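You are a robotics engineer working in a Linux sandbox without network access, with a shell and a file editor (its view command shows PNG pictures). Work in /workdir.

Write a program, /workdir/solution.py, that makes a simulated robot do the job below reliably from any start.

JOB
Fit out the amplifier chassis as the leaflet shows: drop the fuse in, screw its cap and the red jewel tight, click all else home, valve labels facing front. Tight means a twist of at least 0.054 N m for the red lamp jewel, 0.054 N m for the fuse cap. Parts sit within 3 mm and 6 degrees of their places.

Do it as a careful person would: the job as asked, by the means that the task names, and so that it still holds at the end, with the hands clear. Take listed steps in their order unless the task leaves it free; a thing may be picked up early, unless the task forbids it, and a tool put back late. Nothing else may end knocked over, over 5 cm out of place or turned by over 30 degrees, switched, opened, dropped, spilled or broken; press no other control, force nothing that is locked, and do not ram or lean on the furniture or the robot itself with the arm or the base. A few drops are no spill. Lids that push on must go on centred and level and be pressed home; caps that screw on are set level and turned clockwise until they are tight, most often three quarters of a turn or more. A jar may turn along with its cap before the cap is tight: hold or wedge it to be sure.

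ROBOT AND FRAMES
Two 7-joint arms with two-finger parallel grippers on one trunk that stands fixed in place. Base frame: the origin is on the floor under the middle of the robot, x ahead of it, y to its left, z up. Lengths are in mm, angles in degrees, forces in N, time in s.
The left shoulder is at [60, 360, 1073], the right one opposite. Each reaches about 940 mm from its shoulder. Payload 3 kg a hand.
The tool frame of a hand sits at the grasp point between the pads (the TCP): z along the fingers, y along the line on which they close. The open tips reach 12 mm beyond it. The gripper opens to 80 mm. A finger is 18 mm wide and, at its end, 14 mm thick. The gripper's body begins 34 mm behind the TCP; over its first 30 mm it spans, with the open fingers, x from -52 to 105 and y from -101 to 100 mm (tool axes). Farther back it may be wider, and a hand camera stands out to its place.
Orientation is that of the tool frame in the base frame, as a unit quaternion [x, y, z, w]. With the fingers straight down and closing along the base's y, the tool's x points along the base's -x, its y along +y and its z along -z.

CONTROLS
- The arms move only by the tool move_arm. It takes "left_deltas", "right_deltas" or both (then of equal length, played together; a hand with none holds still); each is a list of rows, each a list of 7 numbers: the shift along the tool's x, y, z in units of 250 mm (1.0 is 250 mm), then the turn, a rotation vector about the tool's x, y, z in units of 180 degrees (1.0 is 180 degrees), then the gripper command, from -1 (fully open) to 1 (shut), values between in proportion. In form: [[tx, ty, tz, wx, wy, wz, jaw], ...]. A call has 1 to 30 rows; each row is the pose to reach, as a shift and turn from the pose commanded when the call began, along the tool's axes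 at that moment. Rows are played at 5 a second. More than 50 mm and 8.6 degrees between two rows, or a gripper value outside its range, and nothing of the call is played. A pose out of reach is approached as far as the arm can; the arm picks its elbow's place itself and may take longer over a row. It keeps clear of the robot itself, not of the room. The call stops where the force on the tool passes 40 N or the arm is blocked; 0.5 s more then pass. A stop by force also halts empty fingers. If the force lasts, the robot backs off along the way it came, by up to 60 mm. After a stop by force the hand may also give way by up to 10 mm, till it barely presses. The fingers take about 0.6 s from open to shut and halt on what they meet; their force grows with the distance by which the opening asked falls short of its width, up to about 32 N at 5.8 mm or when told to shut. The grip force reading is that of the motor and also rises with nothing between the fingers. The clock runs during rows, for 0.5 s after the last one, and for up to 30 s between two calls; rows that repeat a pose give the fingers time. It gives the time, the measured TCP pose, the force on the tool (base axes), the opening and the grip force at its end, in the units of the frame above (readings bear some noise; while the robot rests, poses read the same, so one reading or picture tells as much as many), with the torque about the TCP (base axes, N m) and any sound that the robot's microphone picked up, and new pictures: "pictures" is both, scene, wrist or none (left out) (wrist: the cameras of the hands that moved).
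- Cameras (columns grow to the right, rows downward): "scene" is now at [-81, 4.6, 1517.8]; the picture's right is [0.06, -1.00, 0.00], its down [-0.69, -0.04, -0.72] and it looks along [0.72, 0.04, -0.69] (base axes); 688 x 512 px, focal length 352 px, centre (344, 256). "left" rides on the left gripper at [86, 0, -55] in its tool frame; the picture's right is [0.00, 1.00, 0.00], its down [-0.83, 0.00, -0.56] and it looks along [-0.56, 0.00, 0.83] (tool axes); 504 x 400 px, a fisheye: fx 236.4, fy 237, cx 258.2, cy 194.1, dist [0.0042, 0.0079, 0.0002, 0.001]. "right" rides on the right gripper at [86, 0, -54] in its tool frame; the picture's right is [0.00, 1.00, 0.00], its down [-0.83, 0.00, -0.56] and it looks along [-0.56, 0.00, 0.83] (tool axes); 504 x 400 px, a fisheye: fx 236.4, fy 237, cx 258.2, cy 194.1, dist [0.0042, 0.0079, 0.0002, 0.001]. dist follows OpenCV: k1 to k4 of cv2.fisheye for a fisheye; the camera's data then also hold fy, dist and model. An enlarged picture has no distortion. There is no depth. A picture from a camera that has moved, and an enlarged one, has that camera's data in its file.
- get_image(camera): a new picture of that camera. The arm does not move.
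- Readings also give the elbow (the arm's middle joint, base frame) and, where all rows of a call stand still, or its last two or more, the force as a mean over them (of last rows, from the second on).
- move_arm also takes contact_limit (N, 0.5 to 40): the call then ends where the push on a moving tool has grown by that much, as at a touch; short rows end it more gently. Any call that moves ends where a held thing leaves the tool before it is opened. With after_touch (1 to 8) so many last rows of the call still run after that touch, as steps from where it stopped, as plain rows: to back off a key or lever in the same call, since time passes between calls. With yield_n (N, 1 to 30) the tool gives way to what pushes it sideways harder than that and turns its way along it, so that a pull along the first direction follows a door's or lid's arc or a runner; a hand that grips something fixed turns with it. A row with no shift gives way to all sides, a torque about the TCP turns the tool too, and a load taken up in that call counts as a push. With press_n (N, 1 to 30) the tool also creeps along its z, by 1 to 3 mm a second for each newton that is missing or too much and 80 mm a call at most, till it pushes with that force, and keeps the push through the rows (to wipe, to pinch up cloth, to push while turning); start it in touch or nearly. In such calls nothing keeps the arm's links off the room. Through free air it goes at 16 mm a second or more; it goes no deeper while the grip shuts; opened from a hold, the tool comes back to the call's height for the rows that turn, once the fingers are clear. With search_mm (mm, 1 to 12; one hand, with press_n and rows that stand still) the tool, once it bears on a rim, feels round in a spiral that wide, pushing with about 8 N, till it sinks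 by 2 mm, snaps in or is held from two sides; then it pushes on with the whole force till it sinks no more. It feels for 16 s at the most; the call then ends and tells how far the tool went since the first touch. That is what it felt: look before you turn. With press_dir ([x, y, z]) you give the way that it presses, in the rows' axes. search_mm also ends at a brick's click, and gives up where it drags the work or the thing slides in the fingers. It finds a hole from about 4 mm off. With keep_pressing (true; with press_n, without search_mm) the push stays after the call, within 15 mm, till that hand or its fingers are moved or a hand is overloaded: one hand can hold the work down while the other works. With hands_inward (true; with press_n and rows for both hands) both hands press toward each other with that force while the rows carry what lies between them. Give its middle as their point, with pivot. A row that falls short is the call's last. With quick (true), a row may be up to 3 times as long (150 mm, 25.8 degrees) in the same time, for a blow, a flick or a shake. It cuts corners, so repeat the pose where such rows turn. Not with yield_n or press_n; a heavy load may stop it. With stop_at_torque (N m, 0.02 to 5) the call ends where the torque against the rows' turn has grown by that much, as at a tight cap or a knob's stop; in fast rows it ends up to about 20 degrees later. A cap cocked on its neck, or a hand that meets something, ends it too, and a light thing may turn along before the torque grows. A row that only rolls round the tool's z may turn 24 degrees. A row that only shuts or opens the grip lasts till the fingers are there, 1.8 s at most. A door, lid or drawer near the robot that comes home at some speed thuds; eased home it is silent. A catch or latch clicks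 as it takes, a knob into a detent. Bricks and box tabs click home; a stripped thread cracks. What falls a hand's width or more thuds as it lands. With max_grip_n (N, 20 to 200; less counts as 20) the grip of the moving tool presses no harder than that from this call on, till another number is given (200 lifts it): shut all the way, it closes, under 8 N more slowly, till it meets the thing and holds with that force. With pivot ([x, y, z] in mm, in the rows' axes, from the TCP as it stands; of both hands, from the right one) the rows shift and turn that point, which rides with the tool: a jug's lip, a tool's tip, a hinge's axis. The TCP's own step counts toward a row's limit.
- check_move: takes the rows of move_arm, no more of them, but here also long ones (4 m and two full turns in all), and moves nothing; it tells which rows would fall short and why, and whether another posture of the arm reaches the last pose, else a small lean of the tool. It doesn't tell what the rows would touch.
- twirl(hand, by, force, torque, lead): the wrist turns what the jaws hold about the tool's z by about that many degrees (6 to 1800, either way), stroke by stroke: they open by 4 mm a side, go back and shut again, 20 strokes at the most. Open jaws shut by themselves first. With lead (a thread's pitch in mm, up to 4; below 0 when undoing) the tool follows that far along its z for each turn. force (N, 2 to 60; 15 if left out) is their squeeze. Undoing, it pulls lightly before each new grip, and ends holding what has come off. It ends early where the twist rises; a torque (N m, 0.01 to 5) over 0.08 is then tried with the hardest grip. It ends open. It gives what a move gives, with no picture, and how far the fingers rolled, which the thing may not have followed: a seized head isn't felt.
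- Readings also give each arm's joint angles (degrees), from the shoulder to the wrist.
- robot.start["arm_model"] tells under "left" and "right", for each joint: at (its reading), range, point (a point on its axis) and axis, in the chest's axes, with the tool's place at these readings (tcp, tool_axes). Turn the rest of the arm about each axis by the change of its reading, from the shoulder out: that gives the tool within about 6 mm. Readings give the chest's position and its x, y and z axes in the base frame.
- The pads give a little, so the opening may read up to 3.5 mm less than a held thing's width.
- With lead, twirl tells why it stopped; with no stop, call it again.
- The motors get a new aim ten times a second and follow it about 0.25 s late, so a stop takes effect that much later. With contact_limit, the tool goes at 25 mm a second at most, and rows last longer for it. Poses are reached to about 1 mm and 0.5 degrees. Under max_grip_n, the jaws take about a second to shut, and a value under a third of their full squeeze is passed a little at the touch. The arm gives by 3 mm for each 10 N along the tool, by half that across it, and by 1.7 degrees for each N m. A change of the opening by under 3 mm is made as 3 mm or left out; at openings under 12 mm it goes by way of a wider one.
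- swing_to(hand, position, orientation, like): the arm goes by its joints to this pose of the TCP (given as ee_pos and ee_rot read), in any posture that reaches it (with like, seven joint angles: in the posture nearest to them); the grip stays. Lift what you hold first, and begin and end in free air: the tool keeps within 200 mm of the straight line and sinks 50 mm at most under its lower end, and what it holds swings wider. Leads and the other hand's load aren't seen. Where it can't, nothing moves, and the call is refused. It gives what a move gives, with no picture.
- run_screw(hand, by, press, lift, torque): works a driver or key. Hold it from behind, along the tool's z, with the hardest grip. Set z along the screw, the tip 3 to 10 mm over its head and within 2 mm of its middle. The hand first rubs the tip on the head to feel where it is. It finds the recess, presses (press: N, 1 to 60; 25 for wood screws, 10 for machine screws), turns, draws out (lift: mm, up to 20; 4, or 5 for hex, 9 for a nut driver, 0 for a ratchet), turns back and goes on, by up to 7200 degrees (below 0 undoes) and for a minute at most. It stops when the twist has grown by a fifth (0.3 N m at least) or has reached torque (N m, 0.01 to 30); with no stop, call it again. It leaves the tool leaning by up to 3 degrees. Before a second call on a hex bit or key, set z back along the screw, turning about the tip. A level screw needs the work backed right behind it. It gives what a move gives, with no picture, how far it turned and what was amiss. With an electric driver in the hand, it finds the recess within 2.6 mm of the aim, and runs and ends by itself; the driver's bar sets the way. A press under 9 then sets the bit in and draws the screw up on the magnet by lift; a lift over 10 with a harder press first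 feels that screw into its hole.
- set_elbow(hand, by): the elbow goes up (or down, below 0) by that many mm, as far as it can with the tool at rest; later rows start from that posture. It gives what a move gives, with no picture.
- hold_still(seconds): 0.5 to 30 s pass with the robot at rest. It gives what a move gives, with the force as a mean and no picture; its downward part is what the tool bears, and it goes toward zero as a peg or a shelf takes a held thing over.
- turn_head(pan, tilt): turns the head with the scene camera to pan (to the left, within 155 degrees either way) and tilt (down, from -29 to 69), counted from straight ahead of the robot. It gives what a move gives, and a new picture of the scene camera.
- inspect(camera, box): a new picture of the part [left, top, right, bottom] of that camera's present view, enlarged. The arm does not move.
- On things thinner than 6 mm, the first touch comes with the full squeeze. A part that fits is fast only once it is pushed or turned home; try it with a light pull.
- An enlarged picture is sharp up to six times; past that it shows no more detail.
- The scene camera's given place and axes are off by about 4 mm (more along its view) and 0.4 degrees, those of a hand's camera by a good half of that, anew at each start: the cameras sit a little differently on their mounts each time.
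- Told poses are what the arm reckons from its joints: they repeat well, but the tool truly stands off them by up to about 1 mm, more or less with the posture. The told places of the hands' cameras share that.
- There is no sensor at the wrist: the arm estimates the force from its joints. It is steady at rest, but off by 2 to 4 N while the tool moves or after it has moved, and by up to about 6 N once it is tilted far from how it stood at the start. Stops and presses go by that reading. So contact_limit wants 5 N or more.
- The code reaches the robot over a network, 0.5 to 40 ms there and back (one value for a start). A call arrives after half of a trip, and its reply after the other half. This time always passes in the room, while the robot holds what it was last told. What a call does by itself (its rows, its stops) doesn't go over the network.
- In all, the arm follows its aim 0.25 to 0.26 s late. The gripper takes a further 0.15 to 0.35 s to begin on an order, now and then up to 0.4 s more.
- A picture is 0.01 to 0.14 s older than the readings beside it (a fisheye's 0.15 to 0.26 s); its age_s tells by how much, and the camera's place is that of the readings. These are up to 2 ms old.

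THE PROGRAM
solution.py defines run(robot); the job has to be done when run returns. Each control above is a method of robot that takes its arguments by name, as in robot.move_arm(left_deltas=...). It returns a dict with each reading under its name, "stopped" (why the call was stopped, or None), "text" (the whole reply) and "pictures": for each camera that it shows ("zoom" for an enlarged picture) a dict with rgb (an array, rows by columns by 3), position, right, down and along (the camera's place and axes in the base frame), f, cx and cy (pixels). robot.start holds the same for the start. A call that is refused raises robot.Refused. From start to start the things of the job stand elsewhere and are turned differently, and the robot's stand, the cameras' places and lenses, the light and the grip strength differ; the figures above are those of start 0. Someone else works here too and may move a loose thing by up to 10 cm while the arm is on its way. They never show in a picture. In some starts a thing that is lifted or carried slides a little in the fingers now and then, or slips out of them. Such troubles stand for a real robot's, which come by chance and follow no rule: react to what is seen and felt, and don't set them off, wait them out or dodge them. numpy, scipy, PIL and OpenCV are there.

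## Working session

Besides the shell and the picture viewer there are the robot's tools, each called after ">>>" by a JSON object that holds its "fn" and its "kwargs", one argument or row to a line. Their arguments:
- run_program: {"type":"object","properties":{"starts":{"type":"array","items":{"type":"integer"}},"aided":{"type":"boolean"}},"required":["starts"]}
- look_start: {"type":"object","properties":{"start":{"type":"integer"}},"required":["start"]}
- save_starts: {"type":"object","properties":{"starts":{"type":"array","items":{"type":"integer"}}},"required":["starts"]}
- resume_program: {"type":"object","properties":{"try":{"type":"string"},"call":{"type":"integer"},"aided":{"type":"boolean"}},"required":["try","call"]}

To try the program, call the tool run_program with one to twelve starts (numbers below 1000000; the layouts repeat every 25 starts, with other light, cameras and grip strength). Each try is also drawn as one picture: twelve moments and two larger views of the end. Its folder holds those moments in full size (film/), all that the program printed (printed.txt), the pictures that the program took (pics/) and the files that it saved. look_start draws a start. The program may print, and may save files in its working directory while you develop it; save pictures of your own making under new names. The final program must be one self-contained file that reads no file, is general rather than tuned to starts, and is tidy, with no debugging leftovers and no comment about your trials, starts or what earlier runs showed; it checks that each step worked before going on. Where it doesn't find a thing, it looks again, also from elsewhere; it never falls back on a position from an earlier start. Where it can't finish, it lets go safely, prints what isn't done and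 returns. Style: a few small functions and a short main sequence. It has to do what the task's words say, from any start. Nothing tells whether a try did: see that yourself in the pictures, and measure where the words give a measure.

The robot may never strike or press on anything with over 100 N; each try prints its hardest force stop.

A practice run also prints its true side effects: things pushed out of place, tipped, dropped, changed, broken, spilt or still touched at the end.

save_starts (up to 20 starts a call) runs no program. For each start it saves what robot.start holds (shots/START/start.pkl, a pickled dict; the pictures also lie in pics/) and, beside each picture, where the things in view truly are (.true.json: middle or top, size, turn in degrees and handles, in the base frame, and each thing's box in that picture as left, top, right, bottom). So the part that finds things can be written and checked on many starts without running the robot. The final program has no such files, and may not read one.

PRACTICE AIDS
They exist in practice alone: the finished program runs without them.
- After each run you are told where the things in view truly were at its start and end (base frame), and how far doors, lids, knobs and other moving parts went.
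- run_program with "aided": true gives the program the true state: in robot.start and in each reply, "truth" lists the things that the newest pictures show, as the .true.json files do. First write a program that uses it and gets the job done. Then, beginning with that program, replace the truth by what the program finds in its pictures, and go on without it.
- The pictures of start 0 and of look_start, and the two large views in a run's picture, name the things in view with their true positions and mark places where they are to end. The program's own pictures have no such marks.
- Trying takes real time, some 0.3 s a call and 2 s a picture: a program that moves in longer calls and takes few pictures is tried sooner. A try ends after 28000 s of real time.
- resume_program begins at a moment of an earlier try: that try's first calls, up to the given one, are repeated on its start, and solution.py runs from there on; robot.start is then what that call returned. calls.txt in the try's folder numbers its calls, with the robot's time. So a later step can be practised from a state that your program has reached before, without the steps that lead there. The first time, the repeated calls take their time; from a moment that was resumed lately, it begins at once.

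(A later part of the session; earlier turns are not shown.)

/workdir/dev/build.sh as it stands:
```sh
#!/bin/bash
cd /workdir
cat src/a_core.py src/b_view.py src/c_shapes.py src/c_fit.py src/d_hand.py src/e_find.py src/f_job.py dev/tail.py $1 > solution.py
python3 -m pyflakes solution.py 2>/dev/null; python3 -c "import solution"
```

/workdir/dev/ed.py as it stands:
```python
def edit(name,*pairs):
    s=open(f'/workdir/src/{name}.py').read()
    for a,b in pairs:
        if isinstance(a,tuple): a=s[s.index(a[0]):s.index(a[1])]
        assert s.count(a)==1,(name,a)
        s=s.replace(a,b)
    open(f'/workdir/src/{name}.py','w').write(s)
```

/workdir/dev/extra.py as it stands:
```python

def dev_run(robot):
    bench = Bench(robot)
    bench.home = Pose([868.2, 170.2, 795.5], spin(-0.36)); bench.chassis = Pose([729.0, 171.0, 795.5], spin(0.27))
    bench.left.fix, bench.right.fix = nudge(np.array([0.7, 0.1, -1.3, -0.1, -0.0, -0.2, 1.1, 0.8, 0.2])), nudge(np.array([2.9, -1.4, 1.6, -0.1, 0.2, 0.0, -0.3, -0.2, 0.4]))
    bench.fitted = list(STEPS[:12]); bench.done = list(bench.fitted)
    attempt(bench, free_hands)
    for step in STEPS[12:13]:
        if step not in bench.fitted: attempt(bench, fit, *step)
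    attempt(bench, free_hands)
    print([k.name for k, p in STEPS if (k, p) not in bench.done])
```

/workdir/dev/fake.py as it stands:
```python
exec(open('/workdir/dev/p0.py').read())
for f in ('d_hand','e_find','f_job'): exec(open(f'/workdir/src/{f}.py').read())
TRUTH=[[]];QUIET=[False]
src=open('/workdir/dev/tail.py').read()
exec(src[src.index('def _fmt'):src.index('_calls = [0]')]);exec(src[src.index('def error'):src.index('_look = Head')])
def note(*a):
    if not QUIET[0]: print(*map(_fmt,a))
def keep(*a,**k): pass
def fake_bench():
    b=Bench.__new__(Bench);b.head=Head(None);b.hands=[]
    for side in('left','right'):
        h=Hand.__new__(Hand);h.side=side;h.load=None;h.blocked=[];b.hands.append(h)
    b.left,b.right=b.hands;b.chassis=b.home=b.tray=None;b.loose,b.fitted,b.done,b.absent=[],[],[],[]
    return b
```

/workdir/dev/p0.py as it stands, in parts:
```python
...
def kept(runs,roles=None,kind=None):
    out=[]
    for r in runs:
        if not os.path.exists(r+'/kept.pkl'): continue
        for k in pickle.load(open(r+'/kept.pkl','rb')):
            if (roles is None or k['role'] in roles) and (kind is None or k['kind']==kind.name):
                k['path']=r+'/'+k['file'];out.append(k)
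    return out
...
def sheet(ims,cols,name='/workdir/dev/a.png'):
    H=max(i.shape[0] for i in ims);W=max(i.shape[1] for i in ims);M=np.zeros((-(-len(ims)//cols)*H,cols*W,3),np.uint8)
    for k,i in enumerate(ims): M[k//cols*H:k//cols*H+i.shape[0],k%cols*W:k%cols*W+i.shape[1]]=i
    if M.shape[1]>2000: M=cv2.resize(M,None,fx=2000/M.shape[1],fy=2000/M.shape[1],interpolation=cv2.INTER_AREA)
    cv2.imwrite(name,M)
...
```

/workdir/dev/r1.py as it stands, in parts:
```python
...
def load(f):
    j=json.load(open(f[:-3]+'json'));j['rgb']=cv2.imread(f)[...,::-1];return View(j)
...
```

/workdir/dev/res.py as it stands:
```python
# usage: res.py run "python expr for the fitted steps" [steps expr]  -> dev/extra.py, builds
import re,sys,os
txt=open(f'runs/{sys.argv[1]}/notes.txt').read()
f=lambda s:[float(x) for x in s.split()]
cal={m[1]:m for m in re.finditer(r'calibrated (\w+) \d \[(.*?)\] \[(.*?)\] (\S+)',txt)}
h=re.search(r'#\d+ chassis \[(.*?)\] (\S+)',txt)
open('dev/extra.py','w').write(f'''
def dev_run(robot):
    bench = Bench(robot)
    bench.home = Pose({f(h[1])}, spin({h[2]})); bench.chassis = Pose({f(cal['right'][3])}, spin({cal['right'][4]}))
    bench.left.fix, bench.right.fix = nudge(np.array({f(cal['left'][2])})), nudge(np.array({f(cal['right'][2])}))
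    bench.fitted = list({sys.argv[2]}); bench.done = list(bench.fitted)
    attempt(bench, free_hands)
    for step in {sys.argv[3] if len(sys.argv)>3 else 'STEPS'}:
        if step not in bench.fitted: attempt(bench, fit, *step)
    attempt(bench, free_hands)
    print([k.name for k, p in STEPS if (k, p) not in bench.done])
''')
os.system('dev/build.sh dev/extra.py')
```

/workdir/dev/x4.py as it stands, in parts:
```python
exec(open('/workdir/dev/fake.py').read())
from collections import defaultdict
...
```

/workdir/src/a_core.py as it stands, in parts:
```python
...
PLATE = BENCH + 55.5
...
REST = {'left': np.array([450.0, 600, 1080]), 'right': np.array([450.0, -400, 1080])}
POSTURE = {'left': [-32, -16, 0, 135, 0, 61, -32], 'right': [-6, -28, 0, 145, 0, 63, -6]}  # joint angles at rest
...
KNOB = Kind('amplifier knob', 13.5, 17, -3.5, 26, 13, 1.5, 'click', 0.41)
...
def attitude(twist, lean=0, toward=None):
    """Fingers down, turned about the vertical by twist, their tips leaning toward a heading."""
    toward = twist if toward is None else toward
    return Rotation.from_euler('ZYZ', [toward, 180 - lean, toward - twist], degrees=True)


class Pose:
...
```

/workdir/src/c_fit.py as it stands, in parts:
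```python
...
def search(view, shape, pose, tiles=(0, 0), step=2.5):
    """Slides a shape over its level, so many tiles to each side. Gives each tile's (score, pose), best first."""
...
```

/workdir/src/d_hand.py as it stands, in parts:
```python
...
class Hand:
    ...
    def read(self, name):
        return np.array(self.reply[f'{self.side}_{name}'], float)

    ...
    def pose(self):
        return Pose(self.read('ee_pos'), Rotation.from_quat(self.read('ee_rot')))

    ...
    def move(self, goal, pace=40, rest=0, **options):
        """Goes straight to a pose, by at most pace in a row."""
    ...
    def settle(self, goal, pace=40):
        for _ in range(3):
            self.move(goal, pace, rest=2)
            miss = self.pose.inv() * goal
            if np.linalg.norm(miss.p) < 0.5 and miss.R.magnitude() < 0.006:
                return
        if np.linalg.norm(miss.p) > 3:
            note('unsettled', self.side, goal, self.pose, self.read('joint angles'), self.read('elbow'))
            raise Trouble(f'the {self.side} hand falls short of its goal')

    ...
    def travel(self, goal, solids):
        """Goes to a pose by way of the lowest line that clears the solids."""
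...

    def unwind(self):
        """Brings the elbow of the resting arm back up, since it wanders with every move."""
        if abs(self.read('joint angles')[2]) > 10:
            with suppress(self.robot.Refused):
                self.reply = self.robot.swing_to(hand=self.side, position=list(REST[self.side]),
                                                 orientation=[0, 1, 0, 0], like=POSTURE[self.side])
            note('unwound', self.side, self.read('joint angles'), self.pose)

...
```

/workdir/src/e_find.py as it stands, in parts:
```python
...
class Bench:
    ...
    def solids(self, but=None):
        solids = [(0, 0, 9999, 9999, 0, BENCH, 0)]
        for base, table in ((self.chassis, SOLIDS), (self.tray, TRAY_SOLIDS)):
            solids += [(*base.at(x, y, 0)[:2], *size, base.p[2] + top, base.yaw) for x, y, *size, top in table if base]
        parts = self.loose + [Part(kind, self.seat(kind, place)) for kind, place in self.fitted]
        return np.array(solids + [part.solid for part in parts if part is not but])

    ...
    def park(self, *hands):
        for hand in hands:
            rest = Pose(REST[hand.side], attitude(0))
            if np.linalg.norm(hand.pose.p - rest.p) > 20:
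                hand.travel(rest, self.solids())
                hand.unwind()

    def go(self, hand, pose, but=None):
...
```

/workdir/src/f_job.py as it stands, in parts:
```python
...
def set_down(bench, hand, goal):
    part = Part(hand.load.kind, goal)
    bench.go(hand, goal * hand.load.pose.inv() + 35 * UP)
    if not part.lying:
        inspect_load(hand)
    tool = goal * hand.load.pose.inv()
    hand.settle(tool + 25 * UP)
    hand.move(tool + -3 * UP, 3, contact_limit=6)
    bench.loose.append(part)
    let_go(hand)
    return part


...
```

View /workdir/runs/047_start114/film.png

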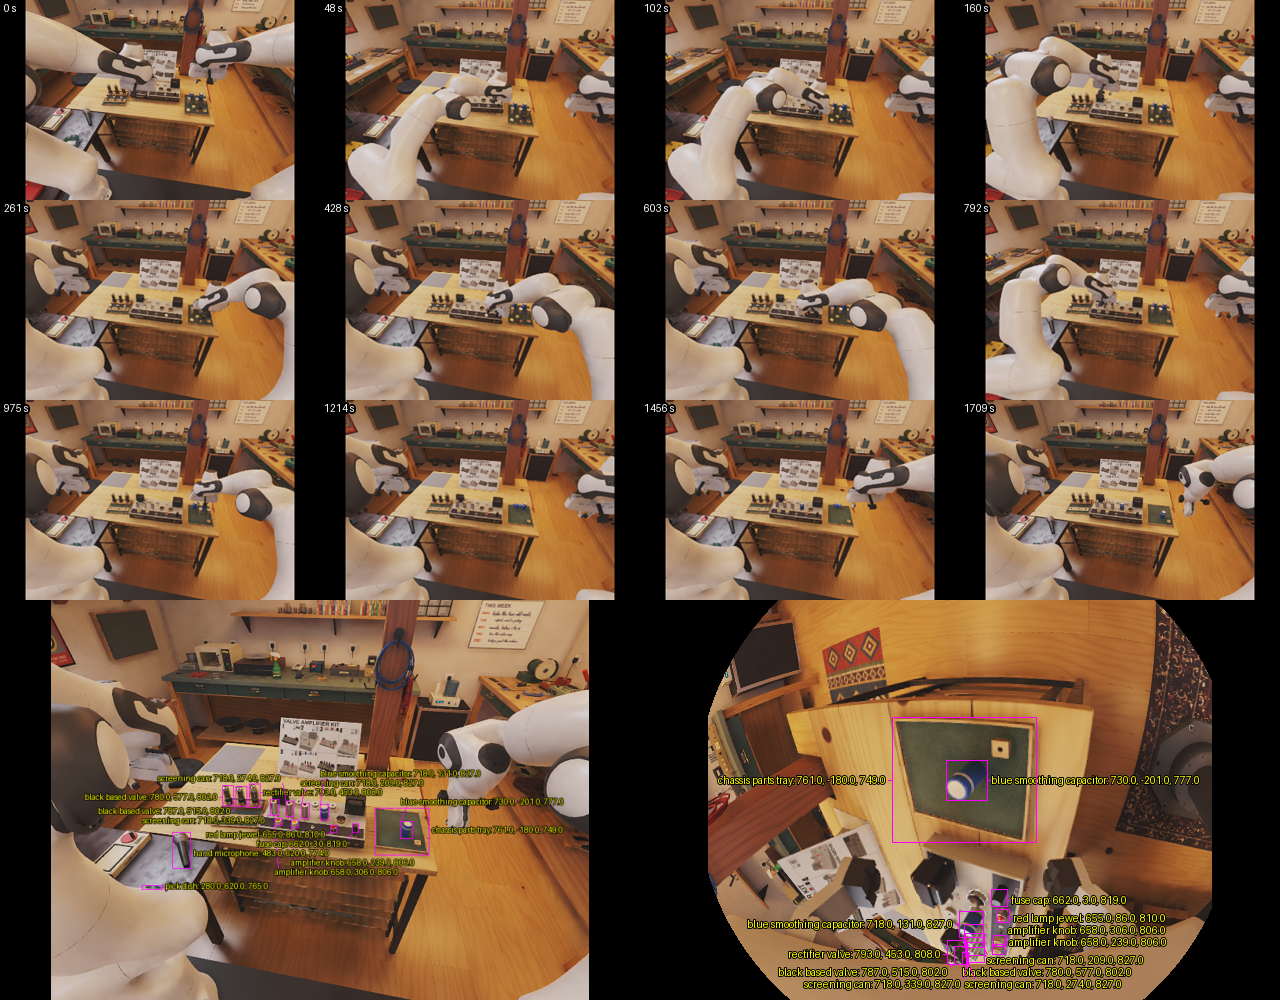

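```bash
cd /workdir && python3 - <<'EOF'
import pickle,numpy as np
from scipy.spatial.transform import Rotation as R
L=pickle.load(open('runs/047_start114/log.pkl','rb'))
for n,name,kw,r in L:
    if 76<=n<=134 and r.get('right_ee_pos'): print(n,name[:5],np.round(r['right_ee_pos']).astype(int),R.from_quat(r['right_ee_rot']).as_euler('ZYZ',degrees=True).round().astype(int),np.round(r['right_joint angles']).astype(int))
import glob
s=pickle.load(open(sorted(glob.glob('shots/*/start.pkl'))[0],'rb'))
print([j['range'] for j in s['arm_model']['right']['joints']] if 'joints' in s['arm_model']['right'] else s['arm_model']['right'])
EOF
cat dev/lying1.py; grep -l "raising" runs/*/notes.txt
```

```text
76 move_ [ 450 -401 1080] [-27 180 -27] [ -1 -28  -5 146  -3  62  -4]
77 move_ [ 638 -307  993] [-21 177 -67] [  8   9  -2 120  -2  48 -39]
78 move_ [ 827 -215  911] [ 10 173 -82] [  6  49   6  69  -6  55 -78]
79 move_ [ 859 -200  893] [ 10 173 -89] [  8  60   7  52  -7  60 -85]
80 move_ [ 859 -198  893] [ 10 173 -89] [  8  60   7  52  -7  60 -85]
81 move_ [ 858 -199  893] [ 13 173 -86] [  7  60   8  52  -7  61 -85]
83 move_ [ 853 -168  832] [  6 171 178] [   4   66   19   54  -23   54 -165]
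84 move_ [ 853 -169  813] [   9  171 -178] [   3   68   19   53  -23   52 -165]
85 move_ [ 853 -168  772] [  6 171 178] [   5   74   18   49  -23   51 -165]
86 move_ [ 853 -168  772] [  6 171 178] [   5   74   18   49  -23   51 -165]
87 move_ [ 853 -169  773] [  10  171 -178] [   4   74   19   48  -23   52 -166]
88 move_ [ 853 -167  772] [  6 171 178] [   5   74   18   49  -23   51 -165]
89 move_ [ 853 -168  772] [  6 171 178] [   5   74   18   49  -23   51 -165]
90 move_ [ 853 -168  797] [  6 171 178] [   4   70   19   52  -23   52 -165]
91 move_ [ 750 -198  806] [ 90 180 -90] [  -2   50   19   86  -19   47 -156]
92 move_ [ 751 -198  808] [-71 180 108] [  -2   50   18   86  -20   47 -156]
93 move_ [ 751 -198  808] [-64 180 117] [  -2   50   18   86  -20   47 -156]
94 move_ [ 750 -198  796] [-71 180 108] [  -2   51   18   86  -20   46 -156]
95 move_ [ 750 -198  797] [-71 180 108] [  -2   51   18   86  -20   46 -156]
96 move_ [ 751 -198  797] [-72 180 109] [  -2   51   18   86  -20   47 -156]
97 move_ [ 751 -198  773] [ 90 180 -90] [  -1   54   18   85  -20   45 -156]
98 move_ [ 751 -198  773] [ 90 180 -90] [  -1   54   18   85  -20   45 -156]
99 move_ [ 751 -198  836] [ 90 180 -90] [  -3   47   20   87  -19   50 -156]
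100 move_ [ 751 -234  893] [-90 180 180] [  6  38   5  90  -4  52 -77]
101 move_ [ 751 -233  893] [135 180  45] [  6  38   5  90  -4  52 -77]
102 move_ [ 750 -235  893] [ 90 180   0] [  6  38   5  90  -4  52 -77]
104 move_ [ 749 -217  826] [ 89 158  -1] [ -7  46  18  92  13  42 -94]
105 move_ [ 749 -216  806] [ 91 158   1] [ -6  48  17  91  14  42 -96]
106 move_ [ 749 -217  767] [ 89 158  -1] [ -6  53  17  89  14  38 -96]
107 move_ [ 749 -216  766] [ 89 158  -1] [ -6  53  17  89  14  38 -96]
108 move_ [ 750 -216  766] [ 91 158   1] [ -6  53  17  88  14  39 -97]
109 move_ [ 748 -216  766] [ 89 158  -1] [ -6  53  17  90  14  38 -96]
110 move_ [ 748 -217  766] [ 89 158   0] [ -6  53  17  90  14  38 -96]
111 move_ [ 749 -217  791] [ 90 158   0] [ -6  50  17  91  14  40 -96]
112 move_ [ 588 -314  947] [ 64 169  26] [ -2   5   6 134  15  37 -46]
113 move_ [ 449 -400 1079] [ 23 180  30] [-11 -28   5 146   3  62  -1]
114 move_ [ 450 -400 1080] [ 23 180  30] [-11 -28   5 145   3  62  -1]
115 move_ [ 449 -401 1080] [ 177  180 -177] [-11 -28   5 145   2  63  -1]
116 move_ [ 601 -293  946] [111 141 159] [-10  18   6 115  35  69  25]
117 move_ [ 731 -202  830] [  90  112 -180] [-11  52  13  88  65  68  45]
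119 move_ [ 730 -203  822] [ 90 117 180] [-9 51 12 90 64 64 46]
120 move_ [ 730 -203  821] [  91  117 -180] [-9 51 12 89 63 65 47]
121 move_ [ 730 -202  822] [  90  118 -180] [-9 51 12 90 63 64 47]
122 move_ [ 730 -203  797] [  90  117 -180] [-9 54 12 88 63 64 45]
123 move_ [ 730 -203  797] [  90  117 -180] [-9 54 12 88 63 64 45]
124 move_ [ 729 -203  860] [  90  117 -180] [-10  46  12  92  63  65  49]
125 move_ [ 730 -201  860] [  38  138 -129] [  6  36  12 106  92  10 118]
126 move_ [ 729 -201  860] [  38  138 -129] [  4  36  14 106  91   8 118]
127 move_ [ 729 -201  860] [  38  138 -128] [  3  36  16 107  89   7 120]
129 move_ [ 729 -201  860] [  37  138 -128] [  2  36  16 107  90   7 119]
130 move_ [ 728 -201  859] [  37  138 -128] [ -1  37  20 106  90   5 118]
131 move_ [ 727 -202  857] [  34  139 -127] [-10  40  33 106  86  -4 120]
132 move_ [ 728 -201  833] [  20  154 -112] [  0  56  23  69 154 -33  76]
133 move_ [ 728 -201  831] [  19  154 -112] [  4  56  16  67 163 -33  71]
134 hold_ [ 728 -202  831] [  19  154 -112] [  4  56  16  68 163 -33  71]
{'at': [11.17, 0.04, 4.31, 118.36, -0.02, 61.58, 15.49], 'range': [[-164.0, 164.0], [-99.0, 99.0], [-164.0, 164.0], [6.0, 174.0], [-164.0, 164.0], [-33.0, 179.0], [-209.0, 119.0]], 'point': [[60.0, -360.0, 0.0], [60.0, -360.0, 0.0], [60.2, -360.0, 316.0], [139.7, -337.9, 315.9], [503.1, -237.2, 205.9], [503.1, -237.2, 205.9], [587.9, -213.7, 98.9]], 'axis': [[0.0, 0.0, 1.0], [-0.1938, 0.981, 0.0], [0.0007, 0.0001, 1.0], [-0.267, 0.9637, 0.0001], [0.8477, 0.2349, -0.4757], [-0.2672, 0.9637, -0.0002], [0.0003, -0.0001, -1.0]], 'slides': [False, False, False, False, False, False, False], 'tcp': [587.9, -213.8, -1.1], 'tool_axes': [[-1.0, -0.0001, -0.0003], [-0.0001, 1.0, -0.0001], [0.0003, -0.0001, -1.0]]}

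def dev_run(robot):
    bench = Bench(robot)
    prepare(bench)
    can = [t for t in robot.start['truth'] if t['name'] == CAN.name and t['tilt'] > 45][0]
    note('truth', can, [k for k in can])
    part = Part(CAN, Pose(can['centre'], spin(can['yaw']) * LYING) * Pose([0, 0, -30]))
    hand = bench.right
    b = hand.bearing(part.middle)
    t0 = (can['yaw'] - b + 90) % 180 - 90 + b
    t1 = t0 + 180 if t0 - b < 0 else t0 - 180
    for twist in (t0, b, t1):
        for back, up in ((30, 120), (60, 100)):
            pose = hand.reaching(part.middle + spin(twist).apply([-back, 0, up]), twist)
            while clearance(pose.at(hand.outline()), bench.solids()) < 12: pose += 5 * UP
            with suppress(Trouble):
                bench.go(hand, pose)
                keep(look_at(hand, part), 'lying', hand, part)
                note('look', twist, pose)
    bench.go(hand, hand.reaching(part.middle + 150 * UP, b))
    bench.park(hand)
runs/039_start12/notes.txt
runs/039_start37/notes.txt
runs/039_start6/notes.txt
runs/040_start12/notes.txt
runs/040_start31/notes.txt
runs/040_start37/notes.txt
runs/046_start106/notes.txt
runs/046_start112/notes.txt
runs/046_start114/notes.txt
runs/046_start167/notes.txt
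runs/047_start114/notes.txt
```

```bash
cd /workdir && python3 - <<'EOF'
exec(open('dev/ed.py').read())
edit('d_hand',("""        if np.linalg.norm(miss.p) > 3:
""","""        if np.linalg.norm(miss.p) > 3 or miss.R.magnitude() > 0.06:
"""),
("""    def unwind(self):
        \"\"\"Brings the elbow of the resting arm back up, since it wanders with every move.\"\"\"
        if abs(self.read('joint angles')[2]) > 10:
            with suppress(self.robot.Refused):
                self.reply = self.robot.swing_to(hand=self.side, position=list(REST[self.side]),
                                                 orientation=[0, 1, 0, 0], like=POSTURE[self.side])
""","""    def park(self, solids):
        \"\"\"Goes to rest. If its joints have wandered, or got stuck up in the air, it swings back into posture.\"\"\"
        try:
            self.travel(Pose(REST[self.side], attitude(0)), solids)
        except Trouble:
            if self.pose.p[2] < PLATE + 110:
                raise
        if abs(self.read('joint angles') - POSTURE[self.side]).max() > 10:
            self.reply = self.robot.swing_to(hand=self.side, position=list(REST[self.side]),
                                             orientation=[0, 1, 0, 0], like=POSTURE[self.side])
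"""))
edit('e_find',("""            rest = Pose(REST[hand.side], attitude(0))
            if np.linalg.norm(hand.pose.p - rest.p) > 20:
                hand.travel(rest, self.solids())
                hand.unwind()
""","""            if np.linalg.norm(hand.pose.p - REST[hand.side]) > 20:
                hand.park(self.solids())
"""))
edit('f_job',("""        if not part.lying:
            return part
""","""        if not part.lying:
            part.pose = Pose(goal.p)
            bench.park(hand)
            return part
"""))
EOF
grep -h "swing_to" runs/046_*/notes.txt | cut -d' ' -f2- | cut -c1-200 | sort | uniq -c | head; python3 dev/res.py 046_start114 "STEPS[:12]" "STEPS[12:13]"
```

```text
(no output)
```

>>> {"fn": "resume_program", "kwargs": {
  "try": "047_start114",
  "call": 931,
  "aided": true
}}

```text
start 114: the program ran to its end; ended at 1702 s after 69 calls; force stops 0; side effects: kit chassis was pushed out of place; picture: runs/048_start114/film.png
truly, at the start (base frame, mm): small valve middle [696.0, 568.0, 776.0], turned -84.0 degrees; small valve middle [702.0, 506.0, 776.0], turned -84.0 degrees; small valve middle [709.0, 445.0, 776.0], turned -84.0 degrees; black based valve middle [780.0, 577.0, 802.0], turned -84.0 degrees; black based valve middle [787.0, 515.0, 802.0], turned -84.0 degrees; rectifier valve middle [793.0, 453.0, 808.0], turned -84.0 degrees; screening can middle [768.0, -116.0, 776.0], turned -90.0 degrees; screening can middle [769.0, -180.0, 776.0], turned -90.0 degrees; screening can middle [769.0, -244.0, 776.0], turned -90.0 degrees; blue smoothing capacitor middle [835.0, -140.0, 777.0], turned -90.0 degrees; blue smoothing capacitor middle [836.0, -220.0, 777.0], turned -90.0 degrees;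 amplifier knob middle [675.0, -113.0, 754.0], turned -90.0 degrees; amplifier knob middle [720.0, -158.0, 754.0], turned -90.0 degrees; red lamp jewel middle [673.0, -185.0, 758.0], turned -90.0 degrees; fuse cap middle [721.0, -210.0, 758.0], turned -90.0 degrees; chassis parts tray middle [761.0, -180.0, 749.0], turned -90.0 degrees
truly, at the end (base frame, mm): black based valve middle [780.0, 577.0, 802.0], turned -84.0 degrees; black based valve middle [787.0, 515.0, 802.0], turned -84.0 degrees; rectifier valve middle [793.0, 453.0, 808.0], turned -84.0 degrees; screening can middle [718.0, 209.0, 827.0], turned -122.0 degrees; screening can middle [718.0, 274.0, 827.0], turned -84.0 degrees; screening can middle [718.0, 339.0, 827.0], turned -90.0 degrees; blue smoothing capacitor middle [714.0, 61.0, 827.0], turned 34.0 degrees; blue smoothing capacitor middle [718.0, 131.0, 827.0], turned -58.0 degrees; amplifier knob middle [658.0, 239.0, 806.0], turned -90.0 degrees; amplifier knob middle [658.0, 306.0, 806.0], turned -74.0 degrees; red lamp jewel middle [655.0, 86.0, 810.0], turned -88.0 degrees; fuse cap middle [662.0, 3.0, 819.0], turned -84.0 degrees; hand microphone middle [483.0, 620.0, 774.0], turned 94.0 degrees; pick dish middle [280.0, 620.0, 765.0], turned 90.0 degrees; plectrum middle [278.0, 604.0, 760.0], turned -52.0 degrees; plectrum middle [274.0, 635.0, 760.0], turned -52.0 degrees
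truly, parts that move: cassette winder crank turns from 0 (shut) to 360 (open) degrees: -0 at the start, -0 to -0 on the way, -0 at the end
['rectifier valve', 'black based valve', 'black based valve']
```

```bash
cd /workdir && grep -h unwound runs/046_*/notes.txt | python3 -c "
import sys,re
a=[abs(float(re.search(r'\[(.*?)\]',l)[1].split()[2])) for l in sys.stdin]; print(len(a),max(a))"; ls dev/*.png runs/00[1-4]*/ 2>/dev/null | head -40; ls runs/001*/pics | head -30; cat > dev/x5.py <<'EOF'
exec(open('/workdir/dev/fake.py').read())
ims=[]
for k in kept(['/workdir/runs/046_start103','/workdir/runs/046_start109'],['pick','done','seat'],KNOB)[:12]:
    im=cv2.imread(k['path']); im=cv2.resize((255*(im/255.)**.7).astype(np.uint8),(400,400)); cv2.putText(im,k['role'],(3,14),0,.5,(0,255,255),1); ims.append(im)
sheet(ims,4)
EOF
python3 dev/x5.py
```

```text
118 3.0
dev/a.png
dev/b.png
dev/m0.png
dev/m18.png
dev/m9.png

runs/003_start0/:
calls.txt
film
film.png
pics
printed.txt
solution.py

runs/004_start0/:
calls.txt
film
film.png
pics
printed.txt
solution.py

runs/004_start12/:
calls.txt
film
film.png
pics
printed.txt
solution.py

runs/004_start6/:
calls.txt
film
film.png
pics
printed.txt
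solution.pyls: cannot access 'runs/001*/pics': No such file or directory
```

View /workdir/dev/a.png

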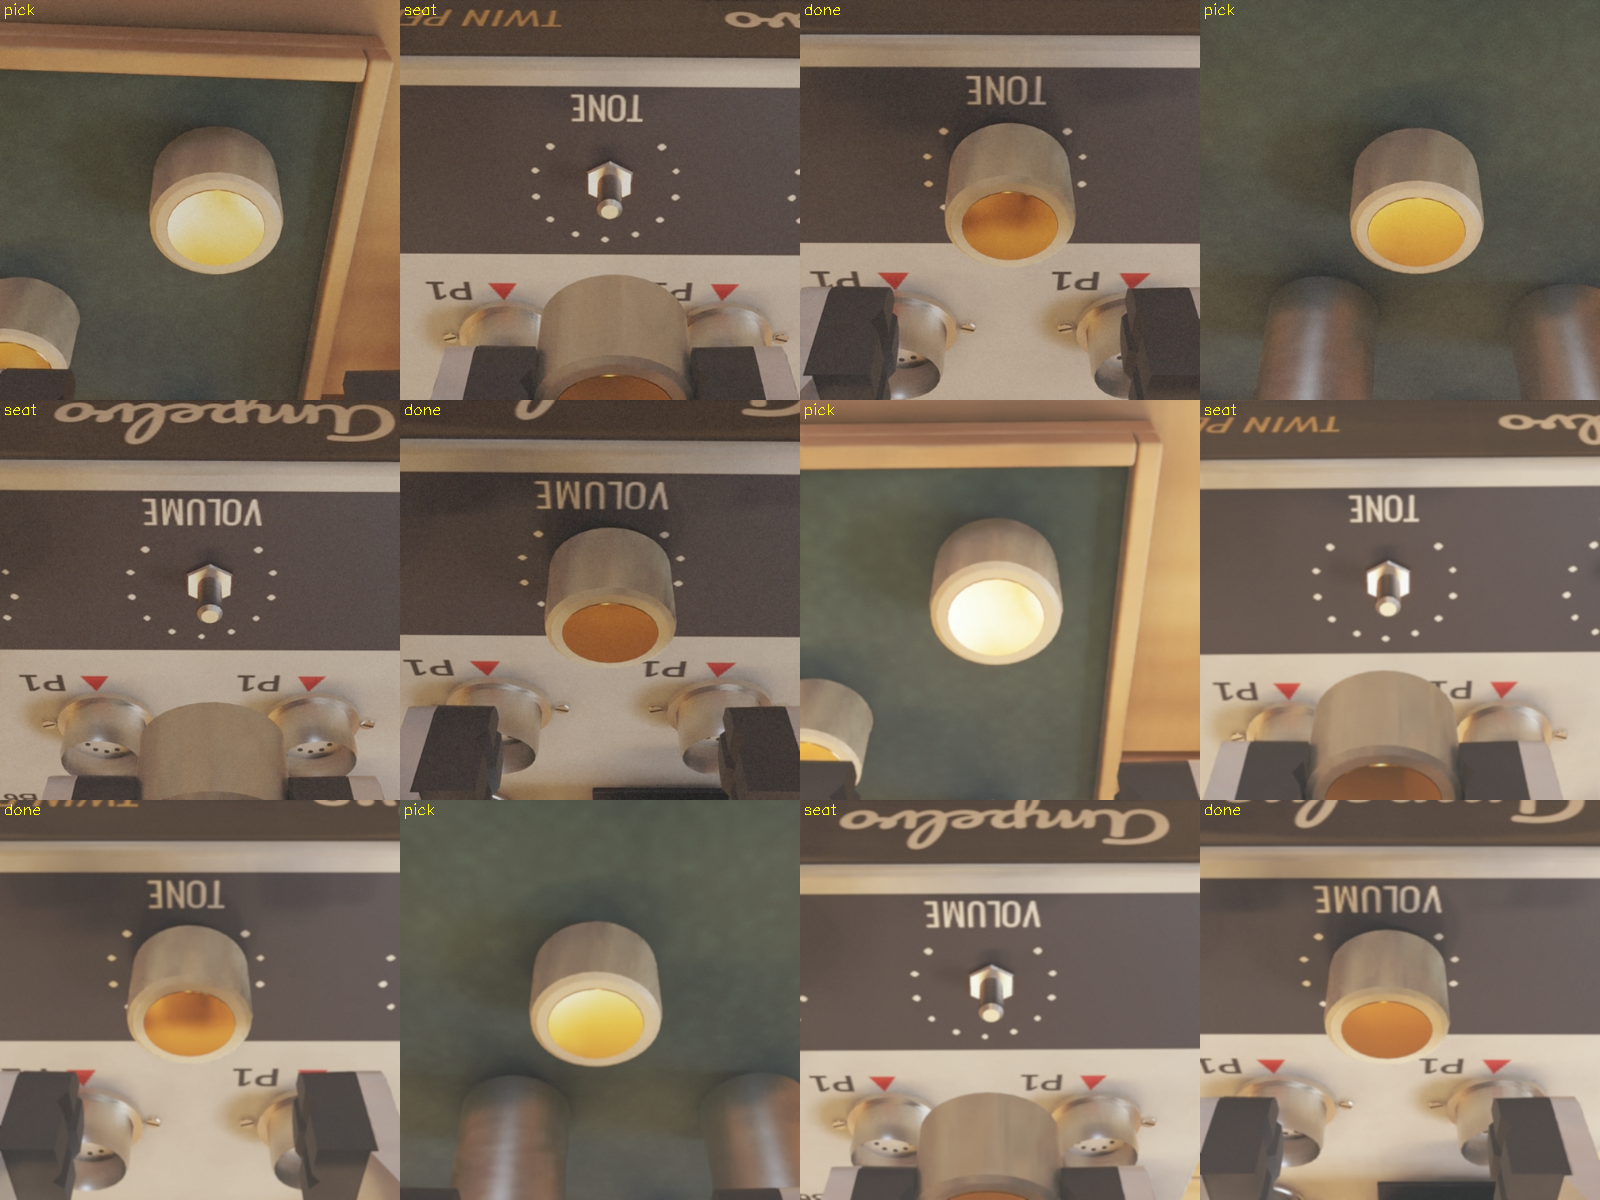

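```bash
cd /workdir && dev/build.sh
```

```text
(no output)
```

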